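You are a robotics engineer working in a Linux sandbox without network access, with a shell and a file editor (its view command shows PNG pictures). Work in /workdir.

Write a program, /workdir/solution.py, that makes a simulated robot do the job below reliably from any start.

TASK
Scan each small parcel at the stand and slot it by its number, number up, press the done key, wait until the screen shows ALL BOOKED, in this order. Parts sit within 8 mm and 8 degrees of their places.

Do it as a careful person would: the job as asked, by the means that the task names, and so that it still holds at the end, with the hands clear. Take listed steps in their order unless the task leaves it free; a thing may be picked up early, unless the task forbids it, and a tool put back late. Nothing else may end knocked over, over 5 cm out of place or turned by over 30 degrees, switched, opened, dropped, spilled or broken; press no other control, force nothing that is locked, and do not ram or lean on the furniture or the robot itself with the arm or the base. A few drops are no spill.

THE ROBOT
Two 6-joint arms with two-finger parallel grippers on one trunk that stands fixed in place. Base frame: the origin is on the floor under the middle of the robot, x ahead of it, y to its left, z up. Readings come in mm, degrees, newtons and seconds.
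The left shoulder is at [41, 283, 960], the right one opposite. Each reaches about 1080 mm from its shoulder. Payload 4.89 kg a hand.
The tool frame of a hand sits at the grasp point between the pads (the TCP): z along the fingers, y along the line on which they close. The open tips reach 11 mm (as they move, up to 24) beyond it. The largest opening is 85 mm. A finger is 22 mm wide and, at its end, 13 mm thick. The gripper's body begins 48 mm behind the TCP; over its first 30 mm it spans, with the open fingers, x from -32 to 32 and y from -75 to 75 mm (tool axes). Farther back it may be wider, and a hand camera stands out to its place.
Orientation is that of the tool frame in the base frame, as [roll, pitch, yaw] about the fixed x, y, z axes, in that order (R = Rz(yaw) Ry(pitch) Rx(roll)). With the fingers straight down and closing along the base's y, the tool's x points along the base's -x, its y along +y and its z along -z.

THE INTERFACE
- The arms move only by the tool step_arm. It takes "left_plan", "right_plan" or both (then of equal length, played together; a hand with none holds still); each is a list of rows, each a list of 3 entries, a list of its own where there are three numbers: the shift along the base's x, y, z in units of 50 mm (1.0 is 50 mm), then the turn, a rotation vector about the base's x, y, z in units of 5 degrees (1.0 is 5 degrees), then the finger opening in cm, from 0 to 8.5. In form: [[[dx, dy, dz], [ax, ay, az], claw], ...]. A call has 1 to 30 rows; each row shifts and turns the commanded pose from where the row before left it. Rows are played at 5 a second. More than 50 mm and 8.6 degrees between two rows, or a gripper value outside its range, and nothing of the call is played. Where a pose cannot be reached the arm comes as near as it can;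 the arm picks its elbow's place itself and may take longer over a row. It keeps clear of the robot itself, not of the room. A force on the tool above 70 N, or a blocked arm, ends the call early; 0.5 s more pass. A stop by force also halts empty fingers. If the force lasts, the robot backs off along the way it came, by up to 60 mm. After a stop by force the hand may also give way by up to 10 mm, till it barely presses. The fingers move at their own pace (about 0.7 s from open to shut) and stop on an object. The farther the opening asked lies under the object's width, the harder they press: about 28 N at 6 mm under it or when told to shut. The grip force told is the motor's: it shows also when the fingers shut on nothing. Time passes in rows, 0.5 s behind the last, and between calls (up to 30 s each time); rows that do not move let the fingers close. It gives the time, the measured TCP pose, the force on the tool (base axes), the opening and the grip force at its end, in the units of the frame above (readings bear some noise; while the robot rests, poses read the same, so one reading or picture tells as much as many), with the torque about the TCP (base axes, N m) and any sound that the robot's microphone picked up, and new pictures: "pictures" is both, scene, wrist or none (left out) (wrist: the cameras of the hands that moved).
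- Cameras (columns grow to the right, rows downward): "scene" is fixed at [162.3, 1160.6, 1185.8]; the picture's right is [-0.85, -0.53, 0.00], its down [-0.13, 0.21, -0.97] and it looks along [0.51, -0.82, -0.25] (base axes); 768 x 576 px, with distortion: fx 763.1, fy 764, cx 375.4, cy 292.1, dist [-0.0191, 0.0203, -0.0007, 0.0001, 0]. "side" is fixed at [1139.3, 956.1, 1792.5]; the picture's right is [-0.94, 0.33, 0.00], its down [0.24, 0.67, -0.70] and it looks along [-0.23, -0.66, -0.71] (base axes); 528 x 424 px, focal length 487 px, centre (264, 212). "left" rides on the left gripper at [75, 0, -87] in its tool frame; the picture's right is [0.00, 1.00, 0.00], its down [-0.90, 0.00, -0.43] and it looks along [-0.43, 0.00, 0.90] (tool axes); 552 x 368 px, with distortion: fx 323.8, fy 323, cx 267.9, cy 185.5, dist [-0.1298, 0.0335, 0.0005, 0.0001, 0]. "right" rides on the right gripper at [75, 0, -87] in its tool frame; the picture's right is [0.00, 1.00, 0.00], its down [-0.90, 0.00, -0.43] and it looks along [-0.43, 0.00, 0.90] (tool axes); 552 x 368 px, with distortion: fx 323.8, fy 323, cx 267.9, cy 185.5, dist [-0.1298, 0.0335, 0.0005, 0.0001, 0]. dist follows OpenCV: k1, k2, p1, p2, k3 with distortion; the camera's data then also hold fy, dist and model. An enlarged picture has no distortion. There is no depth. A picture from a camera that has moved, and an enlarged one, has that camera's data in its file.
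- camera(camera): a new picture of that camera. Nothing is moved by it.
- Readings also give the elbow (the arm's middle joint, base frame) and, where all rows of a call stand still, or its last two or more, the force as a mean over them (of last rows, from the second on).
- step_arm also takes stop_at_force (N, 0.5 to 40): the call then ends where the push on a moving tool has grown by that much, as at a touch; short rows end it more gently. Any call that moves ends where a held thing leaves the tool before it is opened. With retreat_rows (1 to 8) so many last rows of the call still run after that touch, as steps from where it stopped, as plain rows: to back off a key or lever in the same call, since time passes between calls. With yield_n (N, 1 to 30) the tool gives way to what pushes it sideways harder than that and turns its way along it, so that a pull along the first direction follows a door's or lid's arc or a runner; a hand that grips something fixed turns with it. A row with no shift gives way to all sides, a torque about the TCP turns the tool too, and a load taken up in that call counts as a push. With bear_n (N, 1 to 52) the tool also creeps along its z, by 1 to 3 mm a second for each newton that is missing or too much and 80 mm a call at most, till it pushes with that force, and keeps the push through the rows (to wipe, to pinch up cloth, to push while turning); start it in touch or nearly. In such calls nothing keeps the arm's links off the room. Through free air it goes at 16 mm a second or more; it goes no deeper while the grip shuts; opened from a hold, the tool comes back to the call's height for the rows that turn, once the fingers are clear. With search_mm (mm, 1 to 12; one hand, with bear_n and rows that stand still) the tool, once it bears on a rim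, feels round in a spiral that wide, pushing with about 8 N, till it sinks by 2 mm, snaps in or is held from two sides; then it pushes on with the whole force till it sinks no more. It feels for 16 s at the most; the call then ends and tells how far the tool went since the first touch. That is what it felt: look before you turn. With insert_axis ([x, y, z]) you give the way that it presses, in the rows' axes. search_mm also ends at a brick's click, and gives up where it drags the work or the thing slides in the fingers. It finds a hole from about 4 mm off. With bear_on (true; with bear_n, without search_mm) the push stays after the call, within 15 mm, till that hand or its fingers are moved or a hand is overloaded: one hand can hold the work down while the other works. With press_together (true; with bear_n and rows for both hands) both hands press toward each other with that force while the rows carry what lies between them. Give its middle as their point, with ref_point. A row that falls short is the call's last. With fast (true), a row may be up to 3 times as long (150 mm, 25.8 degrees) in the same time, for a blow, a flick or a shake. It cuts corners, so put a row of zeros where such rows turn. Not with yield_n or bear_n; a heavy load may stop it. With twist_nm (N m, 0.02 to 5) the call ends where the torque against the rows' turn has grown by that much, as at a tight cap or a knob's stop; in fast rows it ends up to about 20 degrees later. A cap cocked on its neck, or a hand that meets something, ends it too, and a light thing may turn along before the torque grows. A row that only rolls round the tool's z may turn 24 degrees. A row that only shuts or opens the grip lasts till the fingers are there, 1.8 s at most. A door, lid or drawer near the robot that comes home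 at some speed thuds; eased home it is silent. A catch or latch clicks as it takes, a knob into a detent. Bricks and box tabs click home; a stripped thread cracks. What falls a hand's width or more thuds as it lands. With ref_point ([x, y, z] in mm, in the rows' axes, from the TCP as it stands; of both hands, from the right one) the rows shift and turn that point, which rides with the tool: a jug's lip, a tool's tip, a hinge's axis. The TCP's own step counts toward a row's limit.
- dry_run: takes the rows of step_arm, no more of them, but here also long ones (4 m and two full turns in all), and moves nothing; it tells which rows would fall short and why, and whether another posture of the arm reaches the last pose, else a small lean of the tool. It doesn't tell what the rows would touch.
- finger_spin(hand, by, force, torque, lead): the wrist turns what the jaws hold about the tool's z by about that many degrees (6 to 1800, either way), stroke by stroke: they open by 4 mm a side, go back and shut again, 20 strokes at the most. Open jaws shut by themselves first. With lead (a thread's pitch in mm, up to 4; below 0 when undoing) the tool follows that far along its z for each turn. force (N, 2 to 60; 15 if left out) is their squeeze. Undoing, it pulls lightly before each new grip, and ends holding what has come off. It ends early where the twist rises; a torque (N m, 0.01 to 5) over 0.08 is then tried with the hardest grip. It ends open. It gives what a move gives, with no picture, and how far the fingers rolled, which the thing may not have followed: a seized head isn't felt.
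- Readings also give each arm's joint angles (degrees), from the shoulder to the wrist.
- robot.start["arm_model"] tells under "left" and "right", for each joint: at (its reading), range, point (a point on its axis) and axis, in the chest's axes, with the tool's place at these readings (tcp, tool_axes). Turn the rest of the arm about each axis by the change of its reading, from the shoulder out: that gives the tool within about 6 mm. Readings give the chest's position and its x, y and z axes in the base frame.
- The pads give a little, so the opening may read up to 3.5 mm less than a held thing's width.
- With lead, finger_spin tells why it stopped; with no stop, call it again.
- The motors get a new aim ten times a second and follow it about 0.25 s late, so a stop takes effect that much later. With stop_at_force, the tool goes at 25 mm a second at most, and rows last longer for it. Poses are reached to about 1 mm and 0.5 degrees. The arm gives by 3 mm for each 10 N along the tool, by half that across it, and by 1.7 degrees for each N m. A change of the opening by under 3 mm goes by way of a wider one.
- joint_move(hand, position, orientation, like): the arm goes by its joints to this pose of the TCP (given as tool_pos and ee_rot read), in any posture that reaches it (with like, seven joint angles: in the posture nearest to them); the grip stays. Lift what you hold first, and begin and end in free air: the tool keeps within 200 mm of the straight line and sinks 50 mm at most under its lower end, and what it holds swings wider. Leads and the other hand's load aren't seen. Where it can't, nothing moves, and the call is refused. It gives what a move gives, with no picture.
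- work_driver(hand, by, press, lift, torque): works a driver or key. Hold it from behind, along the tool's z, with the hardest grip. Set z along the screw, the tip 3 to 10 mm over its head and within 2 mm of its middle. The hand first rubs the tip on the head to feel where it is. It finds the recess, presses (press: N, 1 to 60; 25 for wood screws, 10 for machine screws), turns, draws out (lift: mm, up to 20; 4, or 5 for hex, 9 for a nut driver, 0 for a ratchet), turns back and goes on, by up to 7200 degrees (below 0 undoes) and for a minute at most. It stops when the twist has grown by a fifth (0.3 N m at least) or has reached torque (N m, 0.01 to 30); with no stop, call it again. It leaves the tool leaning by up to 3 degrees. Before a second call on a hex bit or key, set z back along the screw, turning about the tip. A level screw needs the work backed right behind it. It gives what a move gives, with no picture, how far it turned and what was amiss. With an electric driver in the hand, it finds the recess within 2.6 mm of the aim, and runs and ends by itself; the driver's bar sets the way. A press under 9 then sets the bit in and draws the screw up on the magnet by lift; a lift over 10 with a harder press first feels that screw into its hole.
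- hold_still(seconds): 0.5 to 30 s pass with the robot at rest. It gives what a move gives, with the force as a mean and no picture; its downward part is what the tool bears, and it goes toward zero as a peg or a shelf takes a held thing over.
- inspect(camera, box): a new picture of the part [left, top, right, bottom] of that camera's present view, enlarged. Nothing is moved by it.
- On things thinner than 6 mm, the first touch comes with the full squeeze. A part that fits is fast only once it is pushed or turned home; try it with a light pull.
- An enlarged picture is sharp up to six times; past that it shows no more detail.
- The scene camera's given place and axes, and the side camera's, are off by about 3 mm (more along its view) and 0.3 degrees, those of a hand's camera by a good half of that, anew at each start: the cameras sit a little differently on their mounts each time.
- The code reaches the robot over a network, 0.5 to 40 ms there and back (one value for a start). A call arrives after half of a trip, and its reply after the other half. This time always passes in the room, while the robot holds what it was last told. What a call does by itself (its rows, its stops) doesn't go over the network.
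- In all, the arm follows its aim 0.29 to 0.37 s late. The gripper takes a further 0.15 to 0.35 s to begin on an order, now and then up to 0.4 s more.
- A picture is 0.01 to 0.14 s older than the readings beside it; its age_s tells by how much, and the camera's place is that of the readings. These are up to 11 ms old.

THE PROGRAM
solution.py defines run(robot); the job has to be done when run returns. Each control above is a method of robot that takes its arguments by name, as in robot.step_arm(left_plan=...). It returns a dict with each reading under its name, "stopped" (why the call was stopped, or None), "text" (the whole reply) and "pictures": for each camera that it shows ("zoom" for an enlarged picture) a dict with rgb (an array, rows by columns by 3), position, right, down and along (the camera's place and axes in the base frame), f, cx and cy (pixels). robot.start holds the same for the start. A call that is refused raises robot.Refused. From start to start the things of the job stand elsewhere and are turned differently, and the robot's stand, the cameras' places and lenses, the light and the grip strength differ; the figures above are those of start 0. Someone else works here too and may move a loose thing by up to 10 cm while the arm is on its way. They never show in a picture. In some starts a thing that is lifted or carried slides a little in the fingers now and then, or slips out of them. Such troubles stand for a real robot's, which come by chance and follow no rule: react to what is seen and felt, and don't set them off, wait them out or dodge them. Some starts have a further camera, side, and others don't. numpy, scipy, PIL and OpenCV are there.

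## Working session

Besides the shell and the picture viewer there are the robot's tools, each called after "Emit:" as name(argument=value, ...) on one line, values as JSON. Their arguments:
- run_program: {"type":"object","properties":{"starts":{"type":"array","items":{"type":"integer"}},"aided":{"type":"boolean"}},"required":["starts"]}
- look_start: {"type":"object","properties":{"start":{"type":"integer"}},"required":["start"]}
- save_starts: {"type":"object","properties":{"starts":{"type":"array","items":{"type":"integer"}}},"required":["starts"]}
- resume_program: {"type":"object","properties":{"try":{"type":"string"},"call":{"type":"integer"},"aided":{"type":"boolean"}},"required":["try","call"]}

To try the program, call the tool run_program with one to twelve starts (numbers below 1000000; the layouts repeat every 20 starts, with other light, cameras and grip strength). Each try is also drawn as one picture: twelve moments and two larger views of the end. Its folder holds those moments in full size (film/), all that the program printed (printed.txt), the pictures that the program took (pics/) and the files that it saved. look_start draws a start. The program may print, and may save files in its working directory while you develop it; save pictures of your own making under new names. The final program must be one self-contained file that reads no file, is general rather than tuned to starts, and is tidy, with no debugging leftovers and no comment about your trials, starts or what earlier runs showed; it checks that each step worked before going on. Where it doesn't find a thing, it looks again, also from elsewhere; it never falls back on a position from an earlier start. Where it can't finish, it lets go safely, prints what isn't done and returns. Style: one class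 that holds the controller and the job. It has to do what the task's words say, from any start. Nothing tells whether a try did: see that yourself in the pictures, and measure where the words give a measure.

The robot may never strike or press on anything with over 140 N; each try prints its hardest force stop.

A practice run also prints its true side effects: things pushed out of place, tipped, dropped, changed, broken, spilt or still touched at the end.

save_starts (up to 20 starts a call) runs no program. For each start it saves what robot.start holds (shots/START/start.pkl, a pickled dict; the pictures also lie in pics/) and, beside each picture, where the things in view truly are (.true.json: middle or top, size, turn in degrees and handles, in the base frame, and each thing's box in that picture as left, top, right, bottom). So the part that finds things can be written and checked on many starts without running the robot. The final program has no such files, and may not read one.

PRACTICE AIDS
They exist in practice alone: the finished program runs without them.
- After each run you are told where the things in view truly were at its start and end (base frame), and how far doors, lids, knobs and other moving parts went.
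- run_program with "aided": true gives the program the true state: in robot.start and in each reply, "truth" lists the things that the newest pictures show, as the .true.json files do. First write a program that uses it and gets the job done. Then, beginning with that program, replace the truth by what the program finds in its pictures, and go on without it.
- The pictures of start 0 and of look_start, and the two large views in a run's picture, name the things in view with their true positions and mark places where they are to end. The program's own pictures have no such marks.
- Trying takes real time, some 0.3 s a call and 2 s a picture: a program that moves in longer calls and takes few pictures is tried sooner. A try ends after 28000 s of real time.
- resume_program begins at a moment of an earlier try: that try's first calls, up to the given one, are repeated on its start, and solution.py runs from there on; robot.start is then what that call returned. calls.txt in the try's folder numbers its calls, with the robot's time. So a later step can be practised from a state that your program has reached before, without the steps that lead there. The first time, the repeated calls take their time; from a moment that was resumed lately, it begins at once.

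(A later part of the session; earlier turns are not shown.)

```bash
Lengths are in mm and angles in degrees. Poses are 4 x 4 matrices in the base frame; a parcel's pose is that of
the number label on its top, with x along the parcel and z up."""
import functools
import itertools
from types import SimpleNamespace

import cv2
import numpy as np
from scipy.ndimage import map_coordinates
from scipy.optimize import least_squares
from scipy.spatial.transform import Rotation

X, Y, Z = np.eye(3)
CORNERS = np.array(list(itertools.product((-1.0, 1.0), repeat=3)))
HANDS = ("left", "right")
NUMBERS = range(1, 11)

# The robot.
TOOL_TO_HAND = np.diag([-1.0, 1.0, -1.0])
CAMERA_PLACE, CAMERA_SLOPE = np.array([-75.0, 0.0, 87.0]), 25.5
WIDE_OPEN, SHUT = 85, 0
FINGER_REACH = 25

# The things of the job.
PARCEL_LENGTH, PARCEL_WIDTH, PARCEL_HEIGHT = 126, 46, 90  # none is larger
SLOT_PITCH, ROW_PITCH = 70, 156
TRAY_HEIGHT, SLOT_DEPTH = 34, 28
KEY_HEIGHT = 27

# Outlines of the numbers on the parcels' labels and the tray's tags, in fifths of a mm from the top left corner.
#INK
PRINTS = {"label": ((34, 50), LABEL_INK), "tag": ((34, 20), TAG_INK)}


EOF
cat > dev/p4_screen.py <<'EOF'
def screen_lines(view, screen):
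    return ["", "", ""]


EOF
cat > dev/p5_job.py <<'EOF'
# ---------------------------------------------------------------- the job

class ParcelBooker:
    """Controller and job. A step that fails raises RuntimeError; the job then looks again and plans anew."""

    def __init__(self, robot):
        self.robot = robot
        self.readings = dict(robot.start)
        chest = np.array(robot.start["chest position"])
        self.arms = {hand: arm_geometry(robot.start["arm_model"][hand], chest) for hand in HANDS}
        self.mounts = {hand: np.eye(4) for hand in HANDS}
        self.claws = {hand: WIDE_OPEN for hand in HANDS}
        self.loads = {hand: None for hand in HANDS}
        self.tray = self.table = self.scanner = self.screen = self.key = None
        self.parcels = {number: SimpleNamespace(number=number, pose=None, certainty=None, height=PARCEL_HEIGHT,
                                                scanned=False, failed=[]) for number in NUMBERS}
        self.footprints = []

    # ------------------------------------------------------------ moving

    def pose(self, hand):
        axes = Rotation.from_euler("xyz", self.readings[f"{hand}_ee_rot"], degrees=True).as_matrix()
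        return frame(self.readings[f"{hand}_tool_pos"], axes @ TOOL_TO_HAND)

    def opening(self, hand):
        return self.readings[f"{hand}_gripper_width"]

    def reaches(self, hand, pose, spare=6, roll=160):
        _, spare_there, roll_there = arm_posture(self.arms[hand], pose)
        return spare_there > spare and abs(roll_there) < roll

    def between(self, hand, begin, end, pace=45.0):
        """Poses from one to another, a row apart, turning the way round that the wrist allows."""
        angles = []
        for pose in (begin, end):
            yaw, pitch, roll = Rotation.from_matrix(pose[:3, :3]).as_euler("ZYX", degrees=True)
            azimuth, _, wrist = arm_posture(self.arms[hand], pose)
            angles.append(np.array([azimuth + wrist + wrap(yaw - azimuth - wrist), -pitch, roll]))
        shift, swing = end[:3, 3] - begin[:3, 3], angles[1] - angles[0]
        count = int(max(np.linalg.norm(shift) / pace, np.abs(swing).sum() / 8)) + 1
        return [hand_pose(begin[:3, 3] + part * shift, *(angles[0] + part * swing))
                for part in np.arange(1, count + 1) / count]

    def play(self, hand, poses, **options):
        """Plays poses as rows. Tells whether a touch, asked for in the options, ended them."""
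        rows = [[((end - begin)[:3, 3] / 50).tolist(),
                 (Rotation.from_matrix(end[:3, :3] @ begin[:3, :3].T).as_rotvec(degrees=True) / 5).tolist(),
                 self.claws[hand] / 10] for begin, end in zip([self.pose(hand)] + poses, poses)]
        for first in range(0, len(rows), 30):
            reply = self.robot.step_arm(**{f"{hand}_plan": rows[first:first + 30]}, **options)
            self.readings.update(reply)
            self.check_load(hand)
            if reply["stopped"] and "stop_at_force" in options and "as much as was asked" in reply["stopped"]:
                return True
            if reply["stopped"]:
                raise RuntimeError(f"the {hand} arm was stopped: {reply['stopped']}")
        return False

    def move(self, hand, *waypoints, pace=45.0):
        """Goes along straight lines through the waypoints and comes to rest at the last."""
        poses = [self.pose(hand)]
        for waypoint in waypoints:
            poses += self.between(hand, poses[-1], waypoint, pace)
        self.play(hand, poses[1:] + poses[-1:])
        if np.linalg.norm((self.pose(hand) - waypoints[-1])[:3, 3]) > 15:
            raise RuntimeError(f"the {hand} hand fell short of its goal")

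    def settle(self, hand, goal):
        """Goes to a pose nearby and takes out what error is left."""
        for _ in range(4):
            self.move(hand, goal, pace=25.0)
            if distance(self.pose(hand), goal) < 0.5 and abs(self.pose(hand)[2, 3] - goal[2, 3]) < 1.5:
                break

    def feel(self, hand, goal, force):
        """Goes slowly to a pose. Tells whether it touched something on the way."""
        return self.play(hand, self.between(hand, self.pose(hand), goal, 5.0), stop_at_force=force)

    def set_claw(self, hand, opening):
        self.claws[hand] = opening
        self.play(hand, [self.pose(hand)] * 2)

    def obstacles(self, but=None):
        """Boxes round all that is known to stand on the table."""
        boxes = [parcel.pose @ parcel_box(parcel.height) for parcel in self.parcels.values()
                 if parcel.pose is not None and parcel is not but]
        if self.scanner is not None:
            boxes.append(self.scanner @ box((-4, -38, -200), (135, 38, 30)))
        if self.screen is not None:
            boxes.append(self.screen @ box((-20, -115, -170), (80, 115, 110)))
        return np.array(boxes)

    def hand_boxes(self, hand):
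        """The gripper and its load, in the hand's frame."""
        load = self.loads[hand]
        if load is None:
            return gripper_boxes(self.claws[hand])
        return np.concatenate([gripper_boxes(PARCEL_WIDTH), [load.hold @ parcel_box(load.parcel.height)]])

    def travel(self, hand, goal):
        """Goes to a pose above the parcels by a way that keeps clear of what stands on the table."""
        here, boxes, obstacles = self.pose(hand), self.hand_boxes(hand), self.obstacles()
        enough = min(20, gap(here @ boxes, obstacles), gap(goal @ boxes, obstacles)) - 2
        routes = [[goal]]
        for shift in (-70 * X, 60 * Z - 50 * X, -150 * X, 140 * Z - 100 * X):
            routes += [[shifted(here, shift), goal], [shifted(goal, shift), goal],
                       [shifted(here, shift), shifted(goal, shift), goal]]
        for route in routes:
            poses = [pose for begin, end in zip([here] + route, route) for pose in self.between(hand, begin, end, 25)]
            if all(self.reaches(hand, pose, 0, 173) and gap(pose @ boxes, obstacles) > enough for pose in poses):
                return self.move(hand, *route, pace=45.0 if self.loads[hand] is None else 35.0)
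        raise RuntimeError(f"the {hand} hand has no clear way to its goal")

    def station(self, hand):
        """Where an idle hand waits: the right one watches the screen, the left one stays by its own side."""
        if hand == "right" and self.screen is not None:
            eye = apply(self.screen, (-440, -280, 170))
            return aimed(eye, apply(self.screen, (0, 0, 35)))
        return hand_pose(self.arms[hand].base * (1, 1.1, 1) + (480, 0, 100))

    def stand_by(self, hand):
        if np.abs(self.pose(hand) - self.station(hand)).max() > 8:
            self.travel(hand, self.station(hand))

    def take_turn(self, hand):
        """Gets the other hand out of this one's way."""
        self.stand_by("right" if hand == "left" else "left")

    # ------------------------------------------------------------ looking

    def look(self, hand):
        view = make_view(self.robot.camera(camera=hand)["pictures"][hand], self.mounts[hand])
        hide(view, self.pose(hand) @ gripper_boxes(round(self.opening(hand)))[:6])
        return view

    def views(self, hand, poses):
        """Pictures from those of the poses that the hand can reach."""
        for pose in poses:
            if self.reaches(hand, pose):
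                self.take_turn(hand)
                self.travel(hand, pose)
                yield self.look(hand)

    def views_round(self, hand, point):
        """Pictures of a point from all sides and at different slopes."""
        turns = ((0, -15, 200), (-70, 0, 210), (-35, 18, 260), (35, 18, 260), (70, 0, 210), (0, 0, 300))
        return self.views(hand, [aimed(point - turn(Z, yaw) @ turn(Y, -CAMERA_SLOPE - pitch) @ (-Z * (far + 90)), point)
                                 for yaw, pitch, far in turns])

    def find_tray(self):
        """Finds the tray, and with its tags the error of the left camera's mount."""
        search = [hand_pose((x, y, 1080)) for x in (620, 760, 480) for y in (330, 130, 530)]
        for view in self.views("left", search):
            found = (tray_in(view, z) for z in (770, 700, 840))
            tray = next((tray for tray in found if tray is not None), None)
            if tray is None:
                continue
            middle = apply(tray, tag_place(3) + ROW_PITCH / 2 * X)
            mount, places = fit_mount([fit for view in self.views_round("left", middle) for fit in tags_in(view, tray)])
            if len(places) > 5 and tray_through(places)[1] < 2:
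                self.mounts["left"], self.tray = mount, tray_through(places)[0]
                self.table = self.tray[2, 3] - TRAY_HEIGHT
                return
        raise RuntimeError("the tray was not found")

    def find_bar(self, hand, pixels_in, name):
        """Finds the scanner's window or the screen's green line, looking ahead from several places."""
        side = np.sign(self.arms[hand].base[1])
        eyes = [np.array([500, side * y, self.table + 320]) for y in (230, 30, 430)]
        search = [aimed(eye, eye + turn(Z, -side * yaw) @ (500, 0, -190)) for yaw in (10, 40, -20) for eye in eyes]
        sightings = []
        for view in self.views(hand, search):
            pixels = pixels_in(view)
            if pixels is not None:
                for earlier in sightings[::-1]:
                    pose = locate_bar([earlier, (view, pixels)])
                    if pose is not None and 60 < pose[2, 3] - self.table < 300:
                        return pose
                sightings.append((view, pixels))
        raise RuntimeError(f"the {name} was not found")

    def find_key(self):
        """Finds the done key: first where it was last seen, then all over the table."""
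        z = self.table + KEY_HEIGHT
        search = [hand_pose((x, y, z + 290)) for x in (640, 780) for y in (60, -120, 300)]
        if self.key is not None:
            search.insert(0, hand_pose(self.key + (-20, 0, 170)))
        for view in self.views("left", search):
            self.note_parcels(view)
            key = green_key(view, z)
            if key is not None:
                self.key = key
                return
        raise RuntimeError("the done key was not found")

    def labels_in(self, view):
        """The labels in a view: those that are where they were believed to be, then any others."""
        def good(fit):
            return fit.score > 0.88 and fit.share > 0.8 and 55 < fit.pose[2, 3] - self.table < 115

        known = [fit_print(view, "label", parcel.number, parcel.pose) for parcel in self.parcels.values()
                 if parcel.pose is not None and visible(view, parcel.pose, (5, 3), 12.0).all()]
        fits = [fit for fit in known if good(fit) and fit.score > 0.93]
        z = self.table + PARCEL_HEIGHT - 8
        half = min(330, 1.1 * (view.pose[2, 3] - z))
        for guess in print_candidates(view, "label", frame(on_level(view, view.k[:2, 2], z)[0]), half, 16):
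            if all(distance(guess, fit.pose) > 25 for fit in fits):
                fits += filter(good, [read_print(view, "label", guess)])
        return list({fit.number: fit for fit in sorted(fits, key=lambda fit: fit.score)}.values())

    def note_parcels(self, view):
        """Brings the parcels' poses up to date with a view. Gives the numbers seen."""
        held = [load.parcel.number for load in self.loads.values() if load]
        fits = [fit for fit in self.labels_in(view) if fit.number not in held]
        for fit in fits:
            parcel, place = self.parcels[fit.number], fit.pose[:3, 3]
            sight = place - view.pose[:3, 3]
            far = np.linalg.norm(sight)
            along = np.outer(sight, sight) / far ** 2
            certainty = fit.share ** 8 * (along / (0.4 + (far / 250) ** 2) ** 2 + (np.eye(3) - along) / (far / 500) ** 2)
            if parcel.pose is not None:
                change = place - parcel.pose[:3, 3]
                doubt = np.linalg.inv(certainty) + np.linalg.inv(parcel.certainty)
                if change @ np.linalg.solve(doubt, change) < 9:
                    certainty = certainty + parcel.certainty / 2
                    place = place - np.linalg.solve(certainty, parcel.certainty / 2 @ change)
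            parcel.pose, parcel.certainty = frame(place, fit.pose[:3, :3]), certainty
            parcel.height = place[2] - self.table - (TRAY_HEIGHT - SLOT_DEPTH) * self.over_tray(parcel.pose)
            self.footprints.append(place[:2])
        return [fit.number for fit in fits]

    def calibrate_right(self):
        """Finds the error of the right camera's mount from the parcels' labels."""
        search = [hand_pose((x, y, self.table + 340)) for x in (640, 780) for y in (-300, -100, -500)]
        for view in self.views("right", search):
            places = [fit.pose[:3, 3] for fit in self.labels_in(view)]
            if len(places) > 2:
                middle = np.mean(sorted(places, key=lambda place: place[0])[:5], 0)
                mount, _ = fit_mount([fit for view in self.views_round("right", middle) for fit in self.labels_in(view)])
                if mount is not None:
                    self.mounts["right"] = mount
                    return
        raise RuntimeError("too few parcels were found")

    def missing(self):
        return [parcel for parcel in self.parcels.values() if parcel.pose is None]

    def find_parcels(self):
        """Looks over the table till every parcel has been seen."""
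        z = self.table + 320
        for hand, ys, yaw in (("right", (-330, -110), 0), ("left", (20, 330), 0),
                              ("right", (-520, -200), 30), ("left", (150, -80), -30)):
            for view in self.views(hand, [hand_pose((x, y, z), yaw, pitch) for y in ys
                                          for x, pitch in ((620, -5), (800, 5))]):
                self.note_parcels(view)
                if not self.missing():
                    return

    def read_screen(self):
        """The screen's lines of text. Looks for the screen anew if it can't be read where it was."""
        for attempt in range(3):
            if attempt:
                self.screen = self.find_bar("right", count_line, "screen")
            self.stand_by("right")
            view = make_view(self.robot.camera(camera="right")["pictures"]["right"], self.mounts["right"])
            corners = project(view, apply(self.screen @ box((-5, -115, -25), (25, 115, 100)), CORNERS)) - (40, 24)
            bounds = np.r_[corners.min(0), corners.max(0)].round().astype(int).tolist()
            zoom = self.robot.inspect(camera="right", box=bounds)["pictures"]["zoom"]
            lines = screen_lines(make_view(zoom, self.mounts["right"]), self.screen)
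            if lines:
                return lines
        raise RuntimeError("the screen can't be read")

    # ------------------------------------------------------------ the tray

    def slot(self, number):
        """The pose of the middle of a slot's floor."""
        return self.tray @ frame(tag_place(number) + (ROW_PITCH / 2, 0, -SLOT_DEPTH))

    def tray_box(self):
        return self.tray @ box((-13, -4.7 * SLOT_PITCH, -TRAY_HEIGHT), (2 * ROW_PITCH, 0.7 * SLOT_PITCH, 0))

    def over_tray(self, pose):
        return bool(np.all(np.abs(apply(np.linalg.inv(self.tray_box()), pose[:3, 3])[:2]) < 1))

    def is_slotted(self, parcel):
        if parcel.pose is None:
            return False
        relative = np.linalg.inv(self.slot(parcel.number)) @ parcel.pose
        return np.hypot(*relative[:2, 3]) < 7.5 and abs(wrap(heading(relative[:, 0]), 180)) < 7

    def standing(self, parcel, hold, floor):
        """The hand's pose that stands a held parcel on a floor, with the hand's x along the floor's."""
        return floor @ level_pose(parcel.height * Z, 0 if hold[0, 0] > 0 else 180) @ np.linalg.inv(hold)

    # ------------------------------------------------------------ planning

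    def lift_for(self, parcel):
        """How far to lift a parcel for it to pass over the others."""
        return self.table + PARCEL_HEIGHT + 22 - (parcel.pose[2, 3] - parcel.height)

    def plan_grasp(self, hand, parcel, for_slot):
        """The best grasp across a parcel's top, or None. One that is not for the slot may lean, to reach farther."""
        obstacles = np.array([part for part in self.obstacles(but=parcel) if distance(part, parcel.pose) < 280])
        pitches, rolls, offsets = ((0, 10, -10), (0,), (0, -12, 12)) if for_slot else \
            ((0, 10, -10, 20, -20, 28, -28, 36, -36), (0, 5, -5, 10, -10), (0, -12, 12, -24, 24, -34, 34))
        styles = sorted((abs(pitch) / 8 + abs(roll) / 2.5 + (offset / 15) ** 2
                         + 4 * parcel.failed.count((hand, yaw, offset)), yaw, pitch, roll, offset)
                        for yaw, pitch, roll, offset in itertools.product((0, 180), pitches, rolls, offsets))
        best = None
        for effort, yaw, pitch, roll, offset in styles:
            if best and effort >= best.cost:
                break
            at_top = hand_pose((offset, 0, 0), yaw, pitch, roll)
            top = parcel.pose @ at_top
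            if not (self.reaches(hand, top) and self.reaches(hand, shifted(top, (self.lift_for(parcel) - 8) * Z))):
                continue
            effort += max(0, abs(arm_posture(self.arms[hand], top)[2]) - 100) / 40
            for depth in (14, 10, 6, 2, -2):
                hold = np.linalg.inv(shifted(at_top, -depth * Z))
                pose = shifted(top, -depth * Z)
                room, opening = max((min((opening - PARCEL_WIDTH) / 2 - 0.25 * abs(roll) + 0.5,
                                         gap(pose @ gripper_boxes(opening), obstacles) + 1), opening)
                                    for opening in (49, 51, 53, 56, 60, 66))
                if for_slot:
                    room = min(room, self.room_at_slot(parcel, hold) + 2)
                cost = effort + (14 - depth) / 6 + 0.6 * max(0, 5 - room) ** 2
                if room > 1 and (best is None or cost < best.cost):
                    best = SimpleNamespace(hand=hand, parcel=parcel, for_slot=for_slot, pose=pose, opening=opening,
                                           cost=cost, room=room, style=(hand, yaw, offset))
                if room >= 5:
                    break
        return best

    def room_at_slot(self, parcel, hold):
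        """The gripper's gap to the neighbours as it lets go of a parcel in its slot."""
        pose = self.standing(parcel, hold, self.slot(parcel.number))
        if not self.reaches("left", shifted(pose, PARCEL_HEIGHT * Z), 2):
            return -np.inf
        return gap(pose @ gripper_boxes(PARCEL_WIDTH + 6), self.obstacles(but=parcel))

    def next_grasp(self, todo):
        """The easiest next step: a parcel that the left hand can take to its slot, else one to bring nearer."""
        def easiest(grasps):
            return min(filter(None, grasps), default=None,
                       key=lambda grasp: grasp.cost + 3 * len(grasp.parcel.failed) + grasp.pose[0, 3] / 300)

        direct = easiest(self.plan_grasp("left", parcel, True) for parcel in todo)
        if direct and direct.cost < 5:
            return direct
        relay = easiest(self.plan_grasp(hand, parcel, False) for parcel in todo for hand in HANDS[::-1])
        return direct if direct and (relay is None or direct.cost < relay.cost + 4) else relay

    def free_spot(self, hand):
        """A floor for the held parcel, with room round it, from which the left hand can take it upright."""
        load = self.loads[hand]
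        known = np.vstack(self.footprints + [self.key[:2], apply(self.tray_box(), 0.7 * CORNERS)[:, :2]])
        tabletop = cv2.convexHull(np.float32(known))
        others = [*self.obstacles(), self.tray_box(), frame(self.key) @ box((-45, -45, -KEY_HEIGHT), (45, 45, 0))]
        spots = []
        for x, y in itertools.product(*(np.arange(low, high, 25) for low, high in zip(known.min(0), known.max(0)))):
            if cv2.pointPolygonTest(tabletop, (x, y), True) < 10:
                continue
            for yaw in (0, 25, -25, 60):
                floor = level_pose((x, y, self.table), yaw)
                pose = self.standing(load.parcel, load.hold, floor)
                if self.reaches(hand, shifted(pose, 110 * Z), 12, 140) \
                        and self.reaches("left", shifted(floor, 200 * Z), 25):
                    room = min(gap([floor @ box((-65, -45, 0), (65, 45, 90))], others),
                               gap(pose @ gripper_boxes(60), others))
                    spots.append((min(room, 45) - distance(floor, self.pose(hand)) / 40 - abs(yaw) / 10, room, floor))
        _, room, floor = max(spots, key=lambda spot: spot[0], default=(0, 0, None))
        if room < 3:
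            raise RuntimeError("there is no free spot on the table")
        return floor

    # ------------------------------------------------------------ handling a parcel

    def check_load(self, hand):
        load = self.loads[hand]
        if load and self.opening(hand) < 0.7 * PARCEL_WIDTH:
            self.loads[hand] = None
            raise RuntimeError(f"parcel {load.parcel.number} slipped out of the {hand} hand")

    def label_in_hand(self, hand, number, hold):
        """How the parcel sits between the fingers, as the hand's camera sees it near the given hold; or None."""
        view, pose = self.look(hand), self.pose(hand)
        fit = fit_print(view, "label", number, pose @ hold, tilting=True)
        if fit.score < 0.88:
            guesses = [rate_print(view, "label", number, pose @ frame((x, 0, z), turn(Y, pitch)) @ hold)
                       for x in range(-24, 25, 3) for z in range(-24, 9, 4) for pitch in range(-24, 25, 12)]
            for guess in sorted(guesses, key=lambda guess: -guess.score)[:6]:
                again = fit_print(view, "label", number, guess.pose, tilting=True)
                fit = max(fit, again, key=lambda fit: fit.score)
        return np.linalg.inv(pose) @ fit.pose if fit.score > 0.85 else None

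    def update_hold(self, hand):
        """Looks how the held parcel sits now. Tells whether it could be seen."""
        load = self.loads[hand]
        hold = self.label_in_hand(hand, load.parcel.number, load.hold)
        if hold is not None:
            load.hold = hold
        return hold is not None

    def pick(self, grasp):
        """Looks at the parcel from close by, takes it and lifts it."""
        hand, parcel = grasp.hand, grasp.parcel
        self.take_turn(hand)
        for _ in range(3):
            self.claws[hand] = WIDE_OPEN
            self.travel(hand, shifted(grasp.pose, self.lift_for(parcel) * Z))
            if parcel.number not in self.note_parcels(self.look(hand)):
                parcel.pose = None
                raise RuntimeError(f"parcel {parcel.number} is not where it was")
            planned, grasp = grasp, self.plan_grasp(hand, parcel, grasp.for_slot)
            if grasp is None:
                raise RuntimeError(f"parcel {parcel.number} can't be taken that way")
            if distance(planned.pose, grasp.pose) < 30 and planned.pose[:3, 0] @ grasp.pose[:3, 0] > 0.9:
                break
        else:
            raise RuntimeError(f"parcel {parcel.number} keeps moving")
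        parcel.failed.append(grasp.style)
        self.claws[hand] = grasp.opening
        above = shifted(grasp.pose, self.lift_for(parcel) * Z)
        near = shifted(grasp.pose, (self.table + PARCEL_HEIGHT + FINGER_REACH + 8 - grasp.pose[2, 3]) * Z)
        self.move(hand, above, near)
        self.settle(hand, near)
        hold = np.linalg.inv(grasp.pose) @ parcel.pose
        for goal in (shifted(grasp.pose, 18 * Z), grasp.pose):
            if self.feel(hand, goal, 4):
                self.move(hand, shifted(self.pose(hand), 15 * Z), above)
                raise RuntimeError(f"a finger met something on its way down to parcel {parcel.number}")
        self.set_claw(hand, SHUT)
        if not PARCEL_WIDTH - 9 < self.opening(hand) < PARCEL_WIDTH + 3:
            self.set_claw(hand, grasp.opening)
            self.move(hand, above)
            raise RuntimeError(f"the fingers did not close on the sides of parcel {parcel.number}")
        hold = np.linalg.inv(self.pose(hand)) @ parcel.pose
        self.loads[hand] = SimpleNamespace(parcel=parcel, hold=hold)
        parcel.pose = None
        self.move(hand, shifted(self.pose(hand), 15 * Z), above, pace=25.0)
        self.update_hold(hand)
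        parcel.failed.clear()

    def set_down(self, hand, floor, rim):
        """Stands the held parcel on a floor that lies so far below a rim, lets go and looks at it."""
        load = self.loads[hand]
        parcel = load.parcel

        def over(height, nudge=0.0):
            return shifted(self.standing(parcel, load.hold, floor), height * Z + nudge * floor[:3, 0])

        clear = self.table + PARCEL_HEIGHT + 18 - floor[2, 3]
        self.travel(hand, over(clear))
        self.update_hold(hand)
        self.move(hand, over(clear), over(rim + 14), pace=25.0)
        for nudge in (0, 0, 2, -2, 4, -4):
            self.update_hold(hand)
            self.settle(hand, over(rim + 5, nudge))
            if not (rim and self.feel(hand, over(rim - 7, nudge), 3)):
                break
            self.move(hand, over(rim + 10))
        else:
            raise RuntimeError(f"parcel {parcel.number} does not go into its slot")
        self.feel(hand, over(-5), 4)
        rest = self.pose(hand) @ load.hold
        if rest[2, 3] - parcel.height - floor[2, 3] > 6:
            raise RuntimeError(f"parcel {parcel.number} met something above its floor")
        self.loads[hand] = None
        self.set_claw(hand, self.opening(hand) + 9)
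        self.move(hand, shifted(self.pose(hand), 45 * Z), over(clear), pace=25.0)
        if parcel.number not in self.note_parcels(self.look(hand)):
            raise RuntimeError(f"parcel {parcel.number} is not seen where it was put")

    def scan(self):
        """Shows the held parcel's waybill to the scanner's window till the screen names its slot."""
        load = self.loads["left"]
        parcel = load.parcel
        for side, (far, aside, drop) in itertools.product((90, -90), ((190, 0, 25), (140, 15, 10), (220, -20, 30))):
            top = self.scanner @ level_pose((-far, aside, parcel.height / 2 - drop), side)
            pose = top @ np.linalg.inv(load.hold)
            if self.reaches("left", pose):
                self.travel("left", pose)
                self.play("left", [self.pose("left")] * 3)
                if self.read_screen():
                    parcel.scanned = True
                    return
        raise RuntimeError(f"the scanner does not read parcel {parcel.number}")

    def handle(self, grasp):
        parcel = grasp.parcel
        self.pick(grasp)
        if grasp.for_slot:
            if not parcel.scanned:
                self.scan()
            self.set_down("left", self.slot(parcel.number), SLOT_DEPTH)
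            if not self.is_slotted(parcel):
                raise RuntimeError(f"parcel {parcel.number} does not sit right in its slot")
        else:
            self.set_down(grasp.hand, self.free_spot(grasp.hand), 0)

    def recover(self):
        """Puts down what is still held and looks for the parcels whose places are not known."""
        for hand in HANDS:
            if self.loads[hand]:
                self.move(hand, shifted(self.pose(hand), (self.table + 205 - self.pose(hand)[2, 3]) * Z))
                self.set_down(hand, self.free_spot(hand), 0)
        if self.missing():
            self.find_parcels()

    # ------------------------------------------------------------ the whole

    def survey(self):
        self.find_tray()
        self.scanner = self.find_bar("left", red_window, "scanner")
        self.find_key()
        self.calibrate_right()
        self.screen = self.find_bar("right", count_line, "screen")
        self.find_parcels()

    def unfinished(self):
        return [parcel for parcel in self.parcels.values() if not (parcel.scanned and self.is_slotted(parcel))]

    def slot_all(self):
        for _ in range(4 * len(NUMBERS)):
            todo = [parcel for parcel in self.unfinished() if parcel.pose is not None]
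            grasp = self.next_grasp(todo)
            if grasp is None:
                return
            try:
                self.handle(grasp)
            except RuntimeError as trouble:
                print(f"{trouble}; looking again")
                self.recover()

    def press_key(self):
        self.find_key()
        self.find_key()
        self.set_claw("left", SHUT)
        near = hand_pose(self.key + (FINGER_REACH + 10) * Z)
        self.move("left", shifted(near, 100 * Z), near)
        self.settle("left", near)
        touched = self.feel("left", shifted(near, -22 * Z), 8)
        self.move("left", shifted(near, 140 * Z))
        if not touched:
            raise RuntimeError("the done key was not felt")

    def run(self):
        self.survey()
        self.slot_all()
        if not self.unfinished():
            self.read_screen()
            self.press_key()
            for _ in range(8):
                self.read_screen()
                self.robot.hold_still(seconds=1)


def run(robot):
    ParcelBooker(robot).run()
EOF
cat > dev/debug.py <<'EOF'


# ---- development wrapper (not part of the final program)
import pickle, time, traceback
np.set_printoptions(precision=1, suppress=True, linewidth=170)
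NUM={114:7,118:2,121:10,125:5,116:3,120:9,124:1,115:6,119:4,122:8}
class Debug(ParcelBooker):
    truth={}
    def log(s,*a):
        with open('log.txt','a') as f: print(f"[{s.readings['time_s']:.0f}s c{s.robot.n}]",*a,file=f)
    def tr(s,n):
        t=s.robot.truth.get(n)
        return t and (t['centre'],t['yaw'],t['tilt'])
    def handle(s,g):
        rel=np.linalg.inv(g.parcel.pose)@g.pose
        s.log('HANDLE',g.parcel.number,g.hand,'slot' if g.for_slot else 'relay','cost %.1f room %.1f open %d tilt %.0f'%(g.cost,g.room,g.opening,tilt_of(g.pose)),rel[:3,3],g.pose[:3,3])
        try: super().handle(g)
        except RuntimeError as e:
            s.log('TROUBLE',e,s.tr(g.parcel.number),s.pose(g.hand)[:3,3]); raise
        p=g.parcel
        if g.for_slot:
            r=np.linalg.inv(s.slot(p.number))@p.pose; s.log('  slotted',r[:3,3],'%.1f'%wrap(heading(r[:,0]),180),s.tr(p.number))
    def update_hold(s,h):
        old=s.loads[h].hold; ok=super().update_hold(h); new=s.loads[h].hold; E=np.linalg.inv(old)@new
        rv=np.degrees(cv2.Rodrigues(E[:3,:3])[0].ravel())
        if not ok or np.abs(new-old)[:3,3].max()>1.2 or np.abs(rv).max()>1.2: s.log('  hold',ok,new[:3,3],'change',(new-old)[:3,3],rv)
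        return ok
    def feel(s,h,g,f):
        r=super().feel(h,g,f)
        if r and (not s.loads[h] or s.pose(h)[2,3]-g[2,3]>8 or s.pose(h)[2,3]-g[2,3]<2): s.log('  touch',s.pose(h)[:3,3]-g[:3,3])
        return r
    def survey(s):
        super().survey()
        s.log('tray',s.tray[:3,3],'%.2f'%heading(s.tray[:,0]),'scanner',s.scanner[:3,3],'%.0f'%heading(s.scanner[:,0]),'screen',s.screen[:3,3],'%.0f'%heading(s.screen[:,0]),'key',s.key,'mounts',s.mounts['left'][:3,3],s.mounts['right'][:3,3])
        s.log('missing',[p.number for p in s.missing()],[(n,p.pose[:3,3]-(s.robot.truth[n]['centre'][:2]+[s.robot.truth[n]['foot_top_z'][1]])) for n,p in s.parcels.items() if p.pose is not None and n in s.robot.truth])
class Spy:
    def __init__(s,r): s.r=r; s.n=0; s.start=r.start; s.Refused=r.Refused; s.truth={}; s.take(r.start)
    def take(s,o):
        for t in o.get('truth') or []:
            if t['name']=='small parcel':
                n=NUM[max(t['size'])]; old=s.truth.get(n); s.truth[n]=t
    def __getattr__(s,k):
        def f(**kw):
            s.n+=1; o=getattr(s.r,k)(**kw); s.take(o)
            ex=[l for l in o['text'].split('\n') if not l.startswith(('left_','right_','chest','time','left j','right j','taken')) and 'as much as was asked' not in l and 'of its own' not in l]
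            if ex: print(f'c{s.n}',k,ex,file=open('log.txt','a'))
            if o.get('pictures'):
                st=getattr(s,'job',None)
                pickle.dump(dict(truth=o.get('truth'),st={a:b for a,b in st.readings.items() if a not in('pictures','arm_model','truth')},mounts=st.mounts,screen=st.screen,table=st.table,tray=st.tray),open(f'c{s.n:03d}.pkl','wb'))
            return o
        return f
def run(robot):
    spy=Spy(robot); job=spy.job=Debug(spy); t=time.time()
    try: job.run()
    except Exception: job.log('CRASH',traceback.format_exc()[-900:]); print('CRASH')
    job.log('END real %.0f s'%(time.time()-t),'unfinished',[p.number for p in job.unfinished()] if job.tray is not None else None)
EOF
cat > dev/build.py <<'EOF'
import sys,glob
s=''.join(open(f).read() for f in sorted(glob.glob('/workdir/dev/p[0-9]*.py'))).replace('#INK\n',open('/workdir/dev/ink.py').read())
open('/workdir/dev/lib.py','w').write(s)
if len(sys.argv)>1 and sys.argv[1]!='final':
    for f in sys.argv[1:]: s+=open(f'/workdir/dev/{f}.py').read()
compile(s,'solution.py','exec'); open('/workdir/solution.py','w').write(s)
EOF
python3 dev/build.py debug; cd dev; python3 -c "
from lib import *
import pickle
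d=pickle.load(open('../shots/0/start.pkl','rb'))
from types import SimpleNamespace as N
j=ParcelBooker(N(start=d)); print(j.arms); print([arm_posture(j.arms[h],j.pose(h)) for h in HANDS])
for h in HANDS: print(np.array(d['arm_model'][h]['tool_axes']))
"
```

```text
{'left': namespace(base=array([ 60., 420., 960.]), links=np.float64(817.0479340887834), to_wrist=np.float64(242.01411000000002), offset=np.float64(-133.967785805459), across_wrist=np.float64(99.99935999999995)), 'right': namespace(base=array([  60., -420.,  960.]), links=np.float64(816.9770561438138), to_wrist=np.float64(241.99999999999997), offset=np.float64(134.0359), across_wrist=np.float64(100.03029999999997))}
[(np.float64(-8.032274858404104), np.float64(194.99301597526733), 8.032274858404097), (np.float64(-14.06131249987351), np.float64(224.58398726006874), 14.061312499873518)]
[[-1.e+00  0.e+00 -1.e-04]
 [ 0.e+00  1.e+00 -3.e-04]
 [ 1.e-04 -3.e-04 -1.e+00]]
[[-1.e+00  1.e-04  0.e+00]
 [ 1.e-04  1.e+00  0.e+00]
 [ 0.e+00  0.e+00 -1.e+00]]
```

Emit:
run_program(starts=[0], aided=true)

```text
start 0: the program ran to its end; ended at 717 s after 520 calls; force stops 0; side effects: none; picture: runs/008_start0/film.png
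truly, at the start (base frame, mm): small parcel middle [827.0, -8.0, 776.0], turned 71.0 degrees; small parcel middle [681.0, -53.0, 783.0], turned -27.0 degrees; small parcel middle [733.0, -199.0, 780.0], turned 174.0 degrees; small parcel middle [694.0, -275.0, 777.0], turned -179.0 degrees; small parcel middle [700.0, -387.0, 784.0], turned -1.0 degrees; small parcel middle [945.0, -20.0, 781.0], turned 24.0 degrees; small parcel middle [887.0, -126.0, 778.0], turned 174.0 degrees; small parcel middle [878.0, -195.0, 785.0], turned 180.0 degrees; small parcel middle [893.0, -334.0, 782.0], turned 9.0 degrees; small parcel middle [859.0, -415.0, 779.0], turned 173.0 degrees; done key middle [723.0, 60.0, 764.0], slid to -0.0 (shut 0.0, open 3.0); arrivals screen middle [1125.0, -170.0, 870.0], turned -90.0 degrees
truly, at the end (base frame, mm): small parcel middle [872.0, 398.0, 782.0], turned 0.0 degrees; small parcel middle [715.0, 398.0, 789.0], turned 0.0 degrees; small parcel middle [871.0, 188.0, 786.0], turned 180.0 degrees; small parcel middle [716.0, 187.0, 783.0], turned -180.0 degrees; small parcel middle [716.0, 329.0, 790.0], turned 0.0 degrees; small parcel middle [873.0, 257.0, 787.0], turned 0.0 degrees; small parcel middle [715.0, 466.0, 784.0], turned -180.0 degrees; small parcel middle [871.0, 468.0, 791.0], turned 180.0 degrees; small parcel middle [715.0, 259.0, 788.0], turned 0.0 degrees; small parcel middle [871.0, 328.0, 785.0], turned 180.0 degrees; done key middle [723.0, 60.0, 764.0], slid to -0.0 (shut 0.0, open 3.0); arrivals screen middle [1125.0, -170.0, 870.0], turned -90.0 degrees
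truly, parts that move: done key slides from 0 (shut) to 3 (open) mm: -0 at the start, -0 to 2.5 on the way, -0 at the end
a finger met something on its way down to parcel 9; looking again
```

```bash
cd /workdir/runs/008_start0; cut -c1-400 log.txt
```

```text
[70s c44] tray [638.7 467.7 773.5] 0.01 scanner [928.6  60.1 928.3] 3 screen [1095.3 -171.7  898.6] 0 key [721.8  60.  766.5] mounts [ 0.2 -1.1  0.5] [ 1.5 -0.1  0. ]
[70s c44] missing [] [(1, array([-1.2, -2.4,  2.3])), (2, array([ 0.3,  0. , -1. ])), (3, array([-1.7, -1.1,  3.5])), (4, array([-0.5, -1.3,  0.8])), (5, array([-0.5, -1.5,  0.7])), (6, array([-2.1, -2.5,  2.5])), (7, array([ 0. , -0.6, -0.5])), (8, array([-0.5, -0.5,  2.2])), (9, array([-0.9, -1.5,  0.3])), (10, array([-0. , -0.8, -0.7]))]
[70s c44] HANDLE 2 left slot cost 0.0 room 10.5 open 66 tilt 0 [  0.  -0. -14.] [681.3 -53.  811. ]
[111s c72]   slotted [-0.5  0.4 85.4] -0.4 ([715.0, 398.0, 789.0], 0.0, 0)
[111s c72] HANDLE 10 left slot cost 1.2 room 6.9 open 60 tilt 10 [  0.   0. -14.] [ 733.  -199.8  805.3]
[127s c82]   hold True [ 3.6  0.3 12.2] change [ 0.3  1.8 -0.5] [ 0.2 -0.1  0.1]
[145s c97]   slotted [-0.4  0.2 79.4] -0.2 ([871.0, 188.0, 786.0], 180.0, 0)
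[145s c97] HANDLE 7 left slot cost 2.0 room 5.7 open 60 tilt 0 [-0.  0. -2.] [828.7  -8.5 808. ]
[160s c106]   hold True [-0.  -1.3  3. ] change [-0.4 -3.7  0.1] [1.1 0.1 0. ]
[178s c122]   slotted [ 0.6  0.5 70.8] -0.1 ([872.0, 398.0, 782.0], 0.0, 0)
[178s c122] HANDLE 5 right relay cost 0.0 room 10.5 open 66 tilt 0 [  0.   0. -14.] [ 695.7 -275.3  798.2]
[199s c133]   hold True [-1.  -1.  16.2] change [-0.9 -1.6  2. ] [-0.1 -0.   0. ]
[212s c145] HANDLE 5 left slot cost 0.0 room 10.5 open 66 tilt 0 [  0.   0. -14.] [ 699.7 -165.   799.9]
[250s c171]   slotted [ 0.8 -1.1 72.6] 0.1 ([716.0, 187.0, 783.0], -180.0, 0)
[250s c171] HANDLE 3 right relay cost 0.0 room 10.5 open 66 tilt 0 [  0.   0. -14.] [ 699.7 -387.9  815.1]
[273s c184]   hold True [-0.7 -0.9 12.1] change [ 0.2 -1.9 -0.5] [-0.1  0.1  0.3]
[287s c196] HANDLE 3 left slot cost 0.0 room 6.3 open 66 tilt 0 [  0.   0. -14.] [ 698.3 -164.6  814.7]
[326s c224]   slotted [ 0.7  1.2 87.6] -0.0 ([716.0, 329.0, 790.0], 0.0, 0)
[326s c224] HANDLE 6 right relay cost 0.0 room 5.5 open 56 tilt 0 [  0.  -0. -14.] [ 878.  -195.4  815.1]
[359s c247] HANDLE 6 left slot cost 0.0 room 9.4 open 66 tilt 0 [  0.   0. -14.] [ 700.1 -167.2  817.3]
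[379s c260]   hold True [-0.9  0.1 11.2] change [ 0.9  0.1 -1.7] [-0. -0.  0.]
[397s c274]   slotted [-0.6  0.2 89.5] -0.4 ([871.0, 468.0, 791.0], 180.0, 0)
[397s c274] HANDLE 4 right relay cost 0.0 room 9.9 open 66 tilt 0 [  0.   0. -14.] [ 893.4 -335.3  809.9]
[426s c294] HANDLE 4 left slot cost 0.7 room 6.1 open 66 tilt 0 [ -0.   0. -10.] [ 699.2 -165.1  814. ]
[464s c321]   slotted [-0.5  1.1 82.3] -0.0 ([715.0, 259.0, 788.0], 0.0, 0)
[464s c321] HANDLE 8 right relay cost 0.0 room 10.5 open 66 tilt 0 [  0.   0. -14.] [ 859.5 -415.5  805. ]
[498s c345] HANDLE 8 left slot cost 0.0 room 6.8 open 66 tilt 0 [  0.   0. -14.] [ 699.6 -166.1  805.2]
[538s c372]   slotted [-0.7  0.4 77.5] -0.2 ([871.0, 328.0, 785.0], 180.0, 0)
[538s c372] HANDLE 1 right relay cost 0.7 room 5.4 open 66 tilt 0 [ -0.   0. -10.] [ 887.2 -126.1  805.2]
[569s c394] HANDLE 1 left slot cost 1.3 room 5.7 open 66 tilt 0 [ 0.  0. -6.] [750.1 -90.6 811.3]
[588s c405]   hold True [0.3 0.5 4.3] change [ 0.8  1.1 -1.6] [-0.  -0.   0.1]
[609s c422]   slotted [ 0.1 -1.9 75.6] 0.2 ([715.0, 466.0, 784.0], -180.0, 0)
[609s c422] HANDLE 9 right relay cost 4.7 room 4.0 open 53 tilt 28 [-12.   0. -14.] [933.3 -24.9 807.5]
[621s c430]   touch [-0.1 -0.4 19. ]
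[623s c431] TROUBLE a finger met something on its way down to parcel 9 ([914.0, -64.0, 781.0], 24.0, 0) [934.8 -25.4 919.8]
[623s c431] HANDLE 9 right relay cost 5.1 room 9.6 open 66 tilt 20 [-24.   0. -14.] [922.2 -29.8 807.9]
[653s c457] HANDLE 9 left slot cost 0.0 room 5.5 open 66 tilt 0 [  0.   0. -14.] [748.2 -91.1 808.8]
[672s c468]   hold True [ 0.3  0.3 12.7] change [ 0.8 -0.2 -1.4] [-0.2  0.1 -0.1]
[689s c482]   slotted [ 1.1 -1.  81.1] -0.1 ([873.0, 257.0, 787.0], 0.0, 0)
c495 step_arm ['heard: click']
[702s c495]   touch [ 0.1  1.7 11.2]
[704s c520] END real 980 s unfinished []
```

```bash
cd /workdir; ls; ls dev; wc dev/p*.py; cat dev/build.py; cat dev/p0_head.py; cat dev/p1_geometry.py
```

```text
dev
pics
runs
shots
solution.py
start0
base.py
base2.py
build.py
debug.py
geo.py
ink.py
lib.py
mkoutlines.py
mktemplates.py
mont.py
p0_head.py
p1_geometry.py
p2_pictures.py
p3_prints.py
p4_screen.py
p5_job.py
templates0.pkl
vis.py
vt.py
   36   189  1190 dev/p0_head.py
  120   642  4963 dev/p1_geometry.py
  134   850  6705 dev/p2_pictures.py
  220  1411 11141 dev/p3_prints.py
    4     7    58 dev/p4_screen.py
  560  3209 29301 dev/p5_job.py
 1074  6308 53358 total
import sys,glob
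s=''.join(open(f).read() for f in sorted(glob.glob('/workdir/dev/p[0-9]*.py'))).replace('#INK\n',open('/workdir/dev/ink.py').read())
open('/workdir/dev/lib.py','w').write(s)
if len(sys.argv)>1 and sys.argv[1]!='final':
    for f in sys.argv[1:]: s+=open(f'/workdir/dev/{f}.py').read()
compile(s,'solution.py','exec'); open('/workdir/solution.py','w').write(s)
"""Books in small parcels: scans each at the stand, stands it in its numbered slot, then presses the done key.

Lengths are in mm and angles in degrees. Poses are 4 x 4 matrices in the base frame; a parcel's pose is that of
the number label on its top, with x along the parcel and z up."""
import functools
import itertools
from types import SimpleNamespace

import cv2
import numpy as np
from scipy.ndimage import map_coordinates
from scipy.optimize import least_squares
from scipy.spatial.transform import Rotation

X, Y, Z = np.eye(3)
CORNERS = np.array(list(itertools.product((-1.0, 1.0), repeat=3)))
HANDS = ("left", "right")
NUMBERS = range(1, 11)

# The robot.
TOOL_TO_HAND = np.diag([-1.0, 1.0, -1.0])
CAMERA_PLACE, CAMERA_SLOPE = np.array([-75.0, 0.0, 87.0]), 25.5
WIDE_OPEN, SHUT = 85, 0
FINGER_REACH = 25

# The things of the job.
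PARCEL_LENGTH, PARCEL_WIDTH, PARCEL_HEIGHT = 126, 46, 90  # none is larger
SLOT_PITCH, ROW_PITCH = 70, 156
TRAY_HEIGHT, SLOT_DEPTH = 34, 28
KEY_HEIGHT = 27

# Outlines of the numbers on the parcels' labels and the tray's tags, in fifths of a mm from the top left corner.
#INK
PRINTS = {"label": ((34, 50), LABEL_INK), "tag": ((34, 20), TAG_INK)}


# ---------------------------------------------------------------- geometry

def turn(axis, degrees):
    """Rotation matrix about a unit axis."""
    return cv2.Rodrigues(np.radians(degrees) * np.asarray(axis, float))[0]


def heading(v):
    """Direction of a vector in the table plane, in degrees."""
    return float(np.degrees(np.arctan2(v[1], v[0])))


def wrap(degrees, period=360.0):
    return (degrees + period / 2) % period - period / 2


def frame(position, axes=None):
    """A pose as a 4 x 4 matrix."""
    pose = np.eye(4)
    pose[:3, 3] = position
    if axes is not None:
        pose[:3, :3] = axes
    return pose


def apply(pose, points):
    return np.asarray(points, float) @ pose[:3, :3].T + pose[:3, 3]


def tilt_of(pose):
    """Angle between a pose's z axis and the vertical, in degrees."""
    return float(np.degrees(np.arccos(np.clip(pose[2, 2], -1, 1))))


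def shifted(pose, shift):
    return frame(pose[:3, 3] + shift, pose[:3, :3])


def level_pose(position, yaw):
    return frame(position, turn(Z, yaw))


def hand_pose(position, yaw=0.0, pitch=0.0, roll=0.0):
    """A hand's pose. Its z points to the wrist, its y is the closing line, and the camera is on its -x side."""
    return frame(position, turn(Z, yaw) @ turn(Y, -pitch) @ turn(X, roll))


def aimed(eye, target):
    """The hand's pose that puts its camera at eye, with the target in sight and clear of the fingers."""
    sight = np.subtract(target, eye)
    pitch = np.degrees(np.arctan2(np.hypot(*sight[:2]), -sight[2])) - CAMERA_SLOPE + 3
    return hand_pose(eye, heading(sight), pitch) @ frame(-CAMERA_PLACE)


def box(low, high):
    """A box, as the matrix that maps the cube from -1 to 1 onto it."""
    return frame(np.add(high, low) / 2, np.diag(np.subtract(high, low) / 2))


def gap(these, those):
    """The narrowest gap between two sets of boxes, along the best separating axis; below 0 if they overlap."""
    if not len(these) or not len(those):
        return np.inf
    these, those = np.broadcast_arrays(np.asarray(these)[:, None], np.asarray(those)[None])
    first, second = (boxes[..., :3, :3].swapaxes(-1, -2) for boxes in (these, those))
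    edges = np.concatenate([first, second], -2)
    across = np.cross(first[..., :, None, :], second[..., None, :, :]).reshape(*first.shape[:2], 9, 3)
    axes = np.concatenate([edges, across + 1e-3 * Z], -2)
    axes = axes / np.linalg.norm(axes, axis=-1, keepdims=True)
    apart = np.abs(axes @ (these - those)[..., :3, 3:])[..., 0]
    return float((apart - np.abs(axes @ edges.swapaxes(-1, -2)).sum(-1)).max(-1).min())


@functools.lru_cache(None)
def gripper_boxes(opening):
    """The gripper in the hand's frame: three boxes for each finger, then links, body, camera and plug."""
    half = opening / 2
    joint = 74.4 - np.sqrt(57.15 ** 2 - (half - 4.9) ** 2)
    side = [box((-11, half, joint - 43), (11, half + 13, joint - 12)),
            box((-14, half, joint - 12), (14, half + 17, joint + 8)),
            box((-14, half + 10, joint - 4), (14, half + 32, joint + 14)),
            box((-20, 58, 30), (20, 77, 95))]
    return np.array([np.diag([1, sign, 1, 1]) @ part for part in side for sign in (1, -1)]
                    + [box((-32, -45, 46), (32, 45, 100)), box((-40, -40, 100), (40, 40, 290)),
                       box((-100, -15, 80), (-35, 15, 125)), box((35, -15, 78), (55, 15, 120))])


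def parcel_box(height):
    """The room that a parcel may take, in the frame of its label."""
    return box((-PARCEL_LENGTH / 2, -PARCEL_WIDTH / 2, -height), (PARCEL_LENGTH / 2, PARCEL_WIDTH / 2, 0))


def arm_geometry(model, chest):
    """The base and the link lengths of an arm."""
    points, axes = np.array(model["point"], float), np.array(model["axis"], float)
    tool = np.array(model["tool_axes"], float)[2]
    to_wrist = (model["tcp"] - points[5]) @ tool
    links = sum(np.linalg.norm(np.cross(points[end] - points[begin], axes[1])) for begin, end in ((1, 3), (3, 4)))
    return SimpleNamespace(base=points[0] + chest, links=links, to_wrist=to_wrist,
                           offset=(model["tcp"] - to_wrist * tool - points[0]) @ axes[1],
                           across_wrist=abs((points[6] - points[4]) @ axes[5]))


def arm_posture(arm, pose):
    """For a pose of the hand: the arm's direction, how much reach it has to spare, and the wrist's roll."""
    up = pose[:3, 2]
    wrist = pose[:3, 3] + arm.to_wrist * up - arm.base
    azimuth = heading(wrist) - np.degrees(np.arcsin(np.clip(arm.offset / np.hypot(*wrist[:2]), -1, 1)))
    normal = turn(Z, azimuth)[:, 1]
    ahead = np.cross(normal, up)
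    ahead /= np.linalg.norm(ahead)
    spare = arm.links - np.linalg.norm(np.cross(wrist - arm.across_wrist * ahead, normal))
    return azimuth, spare, heading((pose[:3, 0] @ ahead, -pose[:3, 1] @ ahead))


def distance(pose, other):
    """How far apart two poses are in the table plane."""
    return float(np.linalg.norm(pose[:2, 3] - other[:2, 3]))
```

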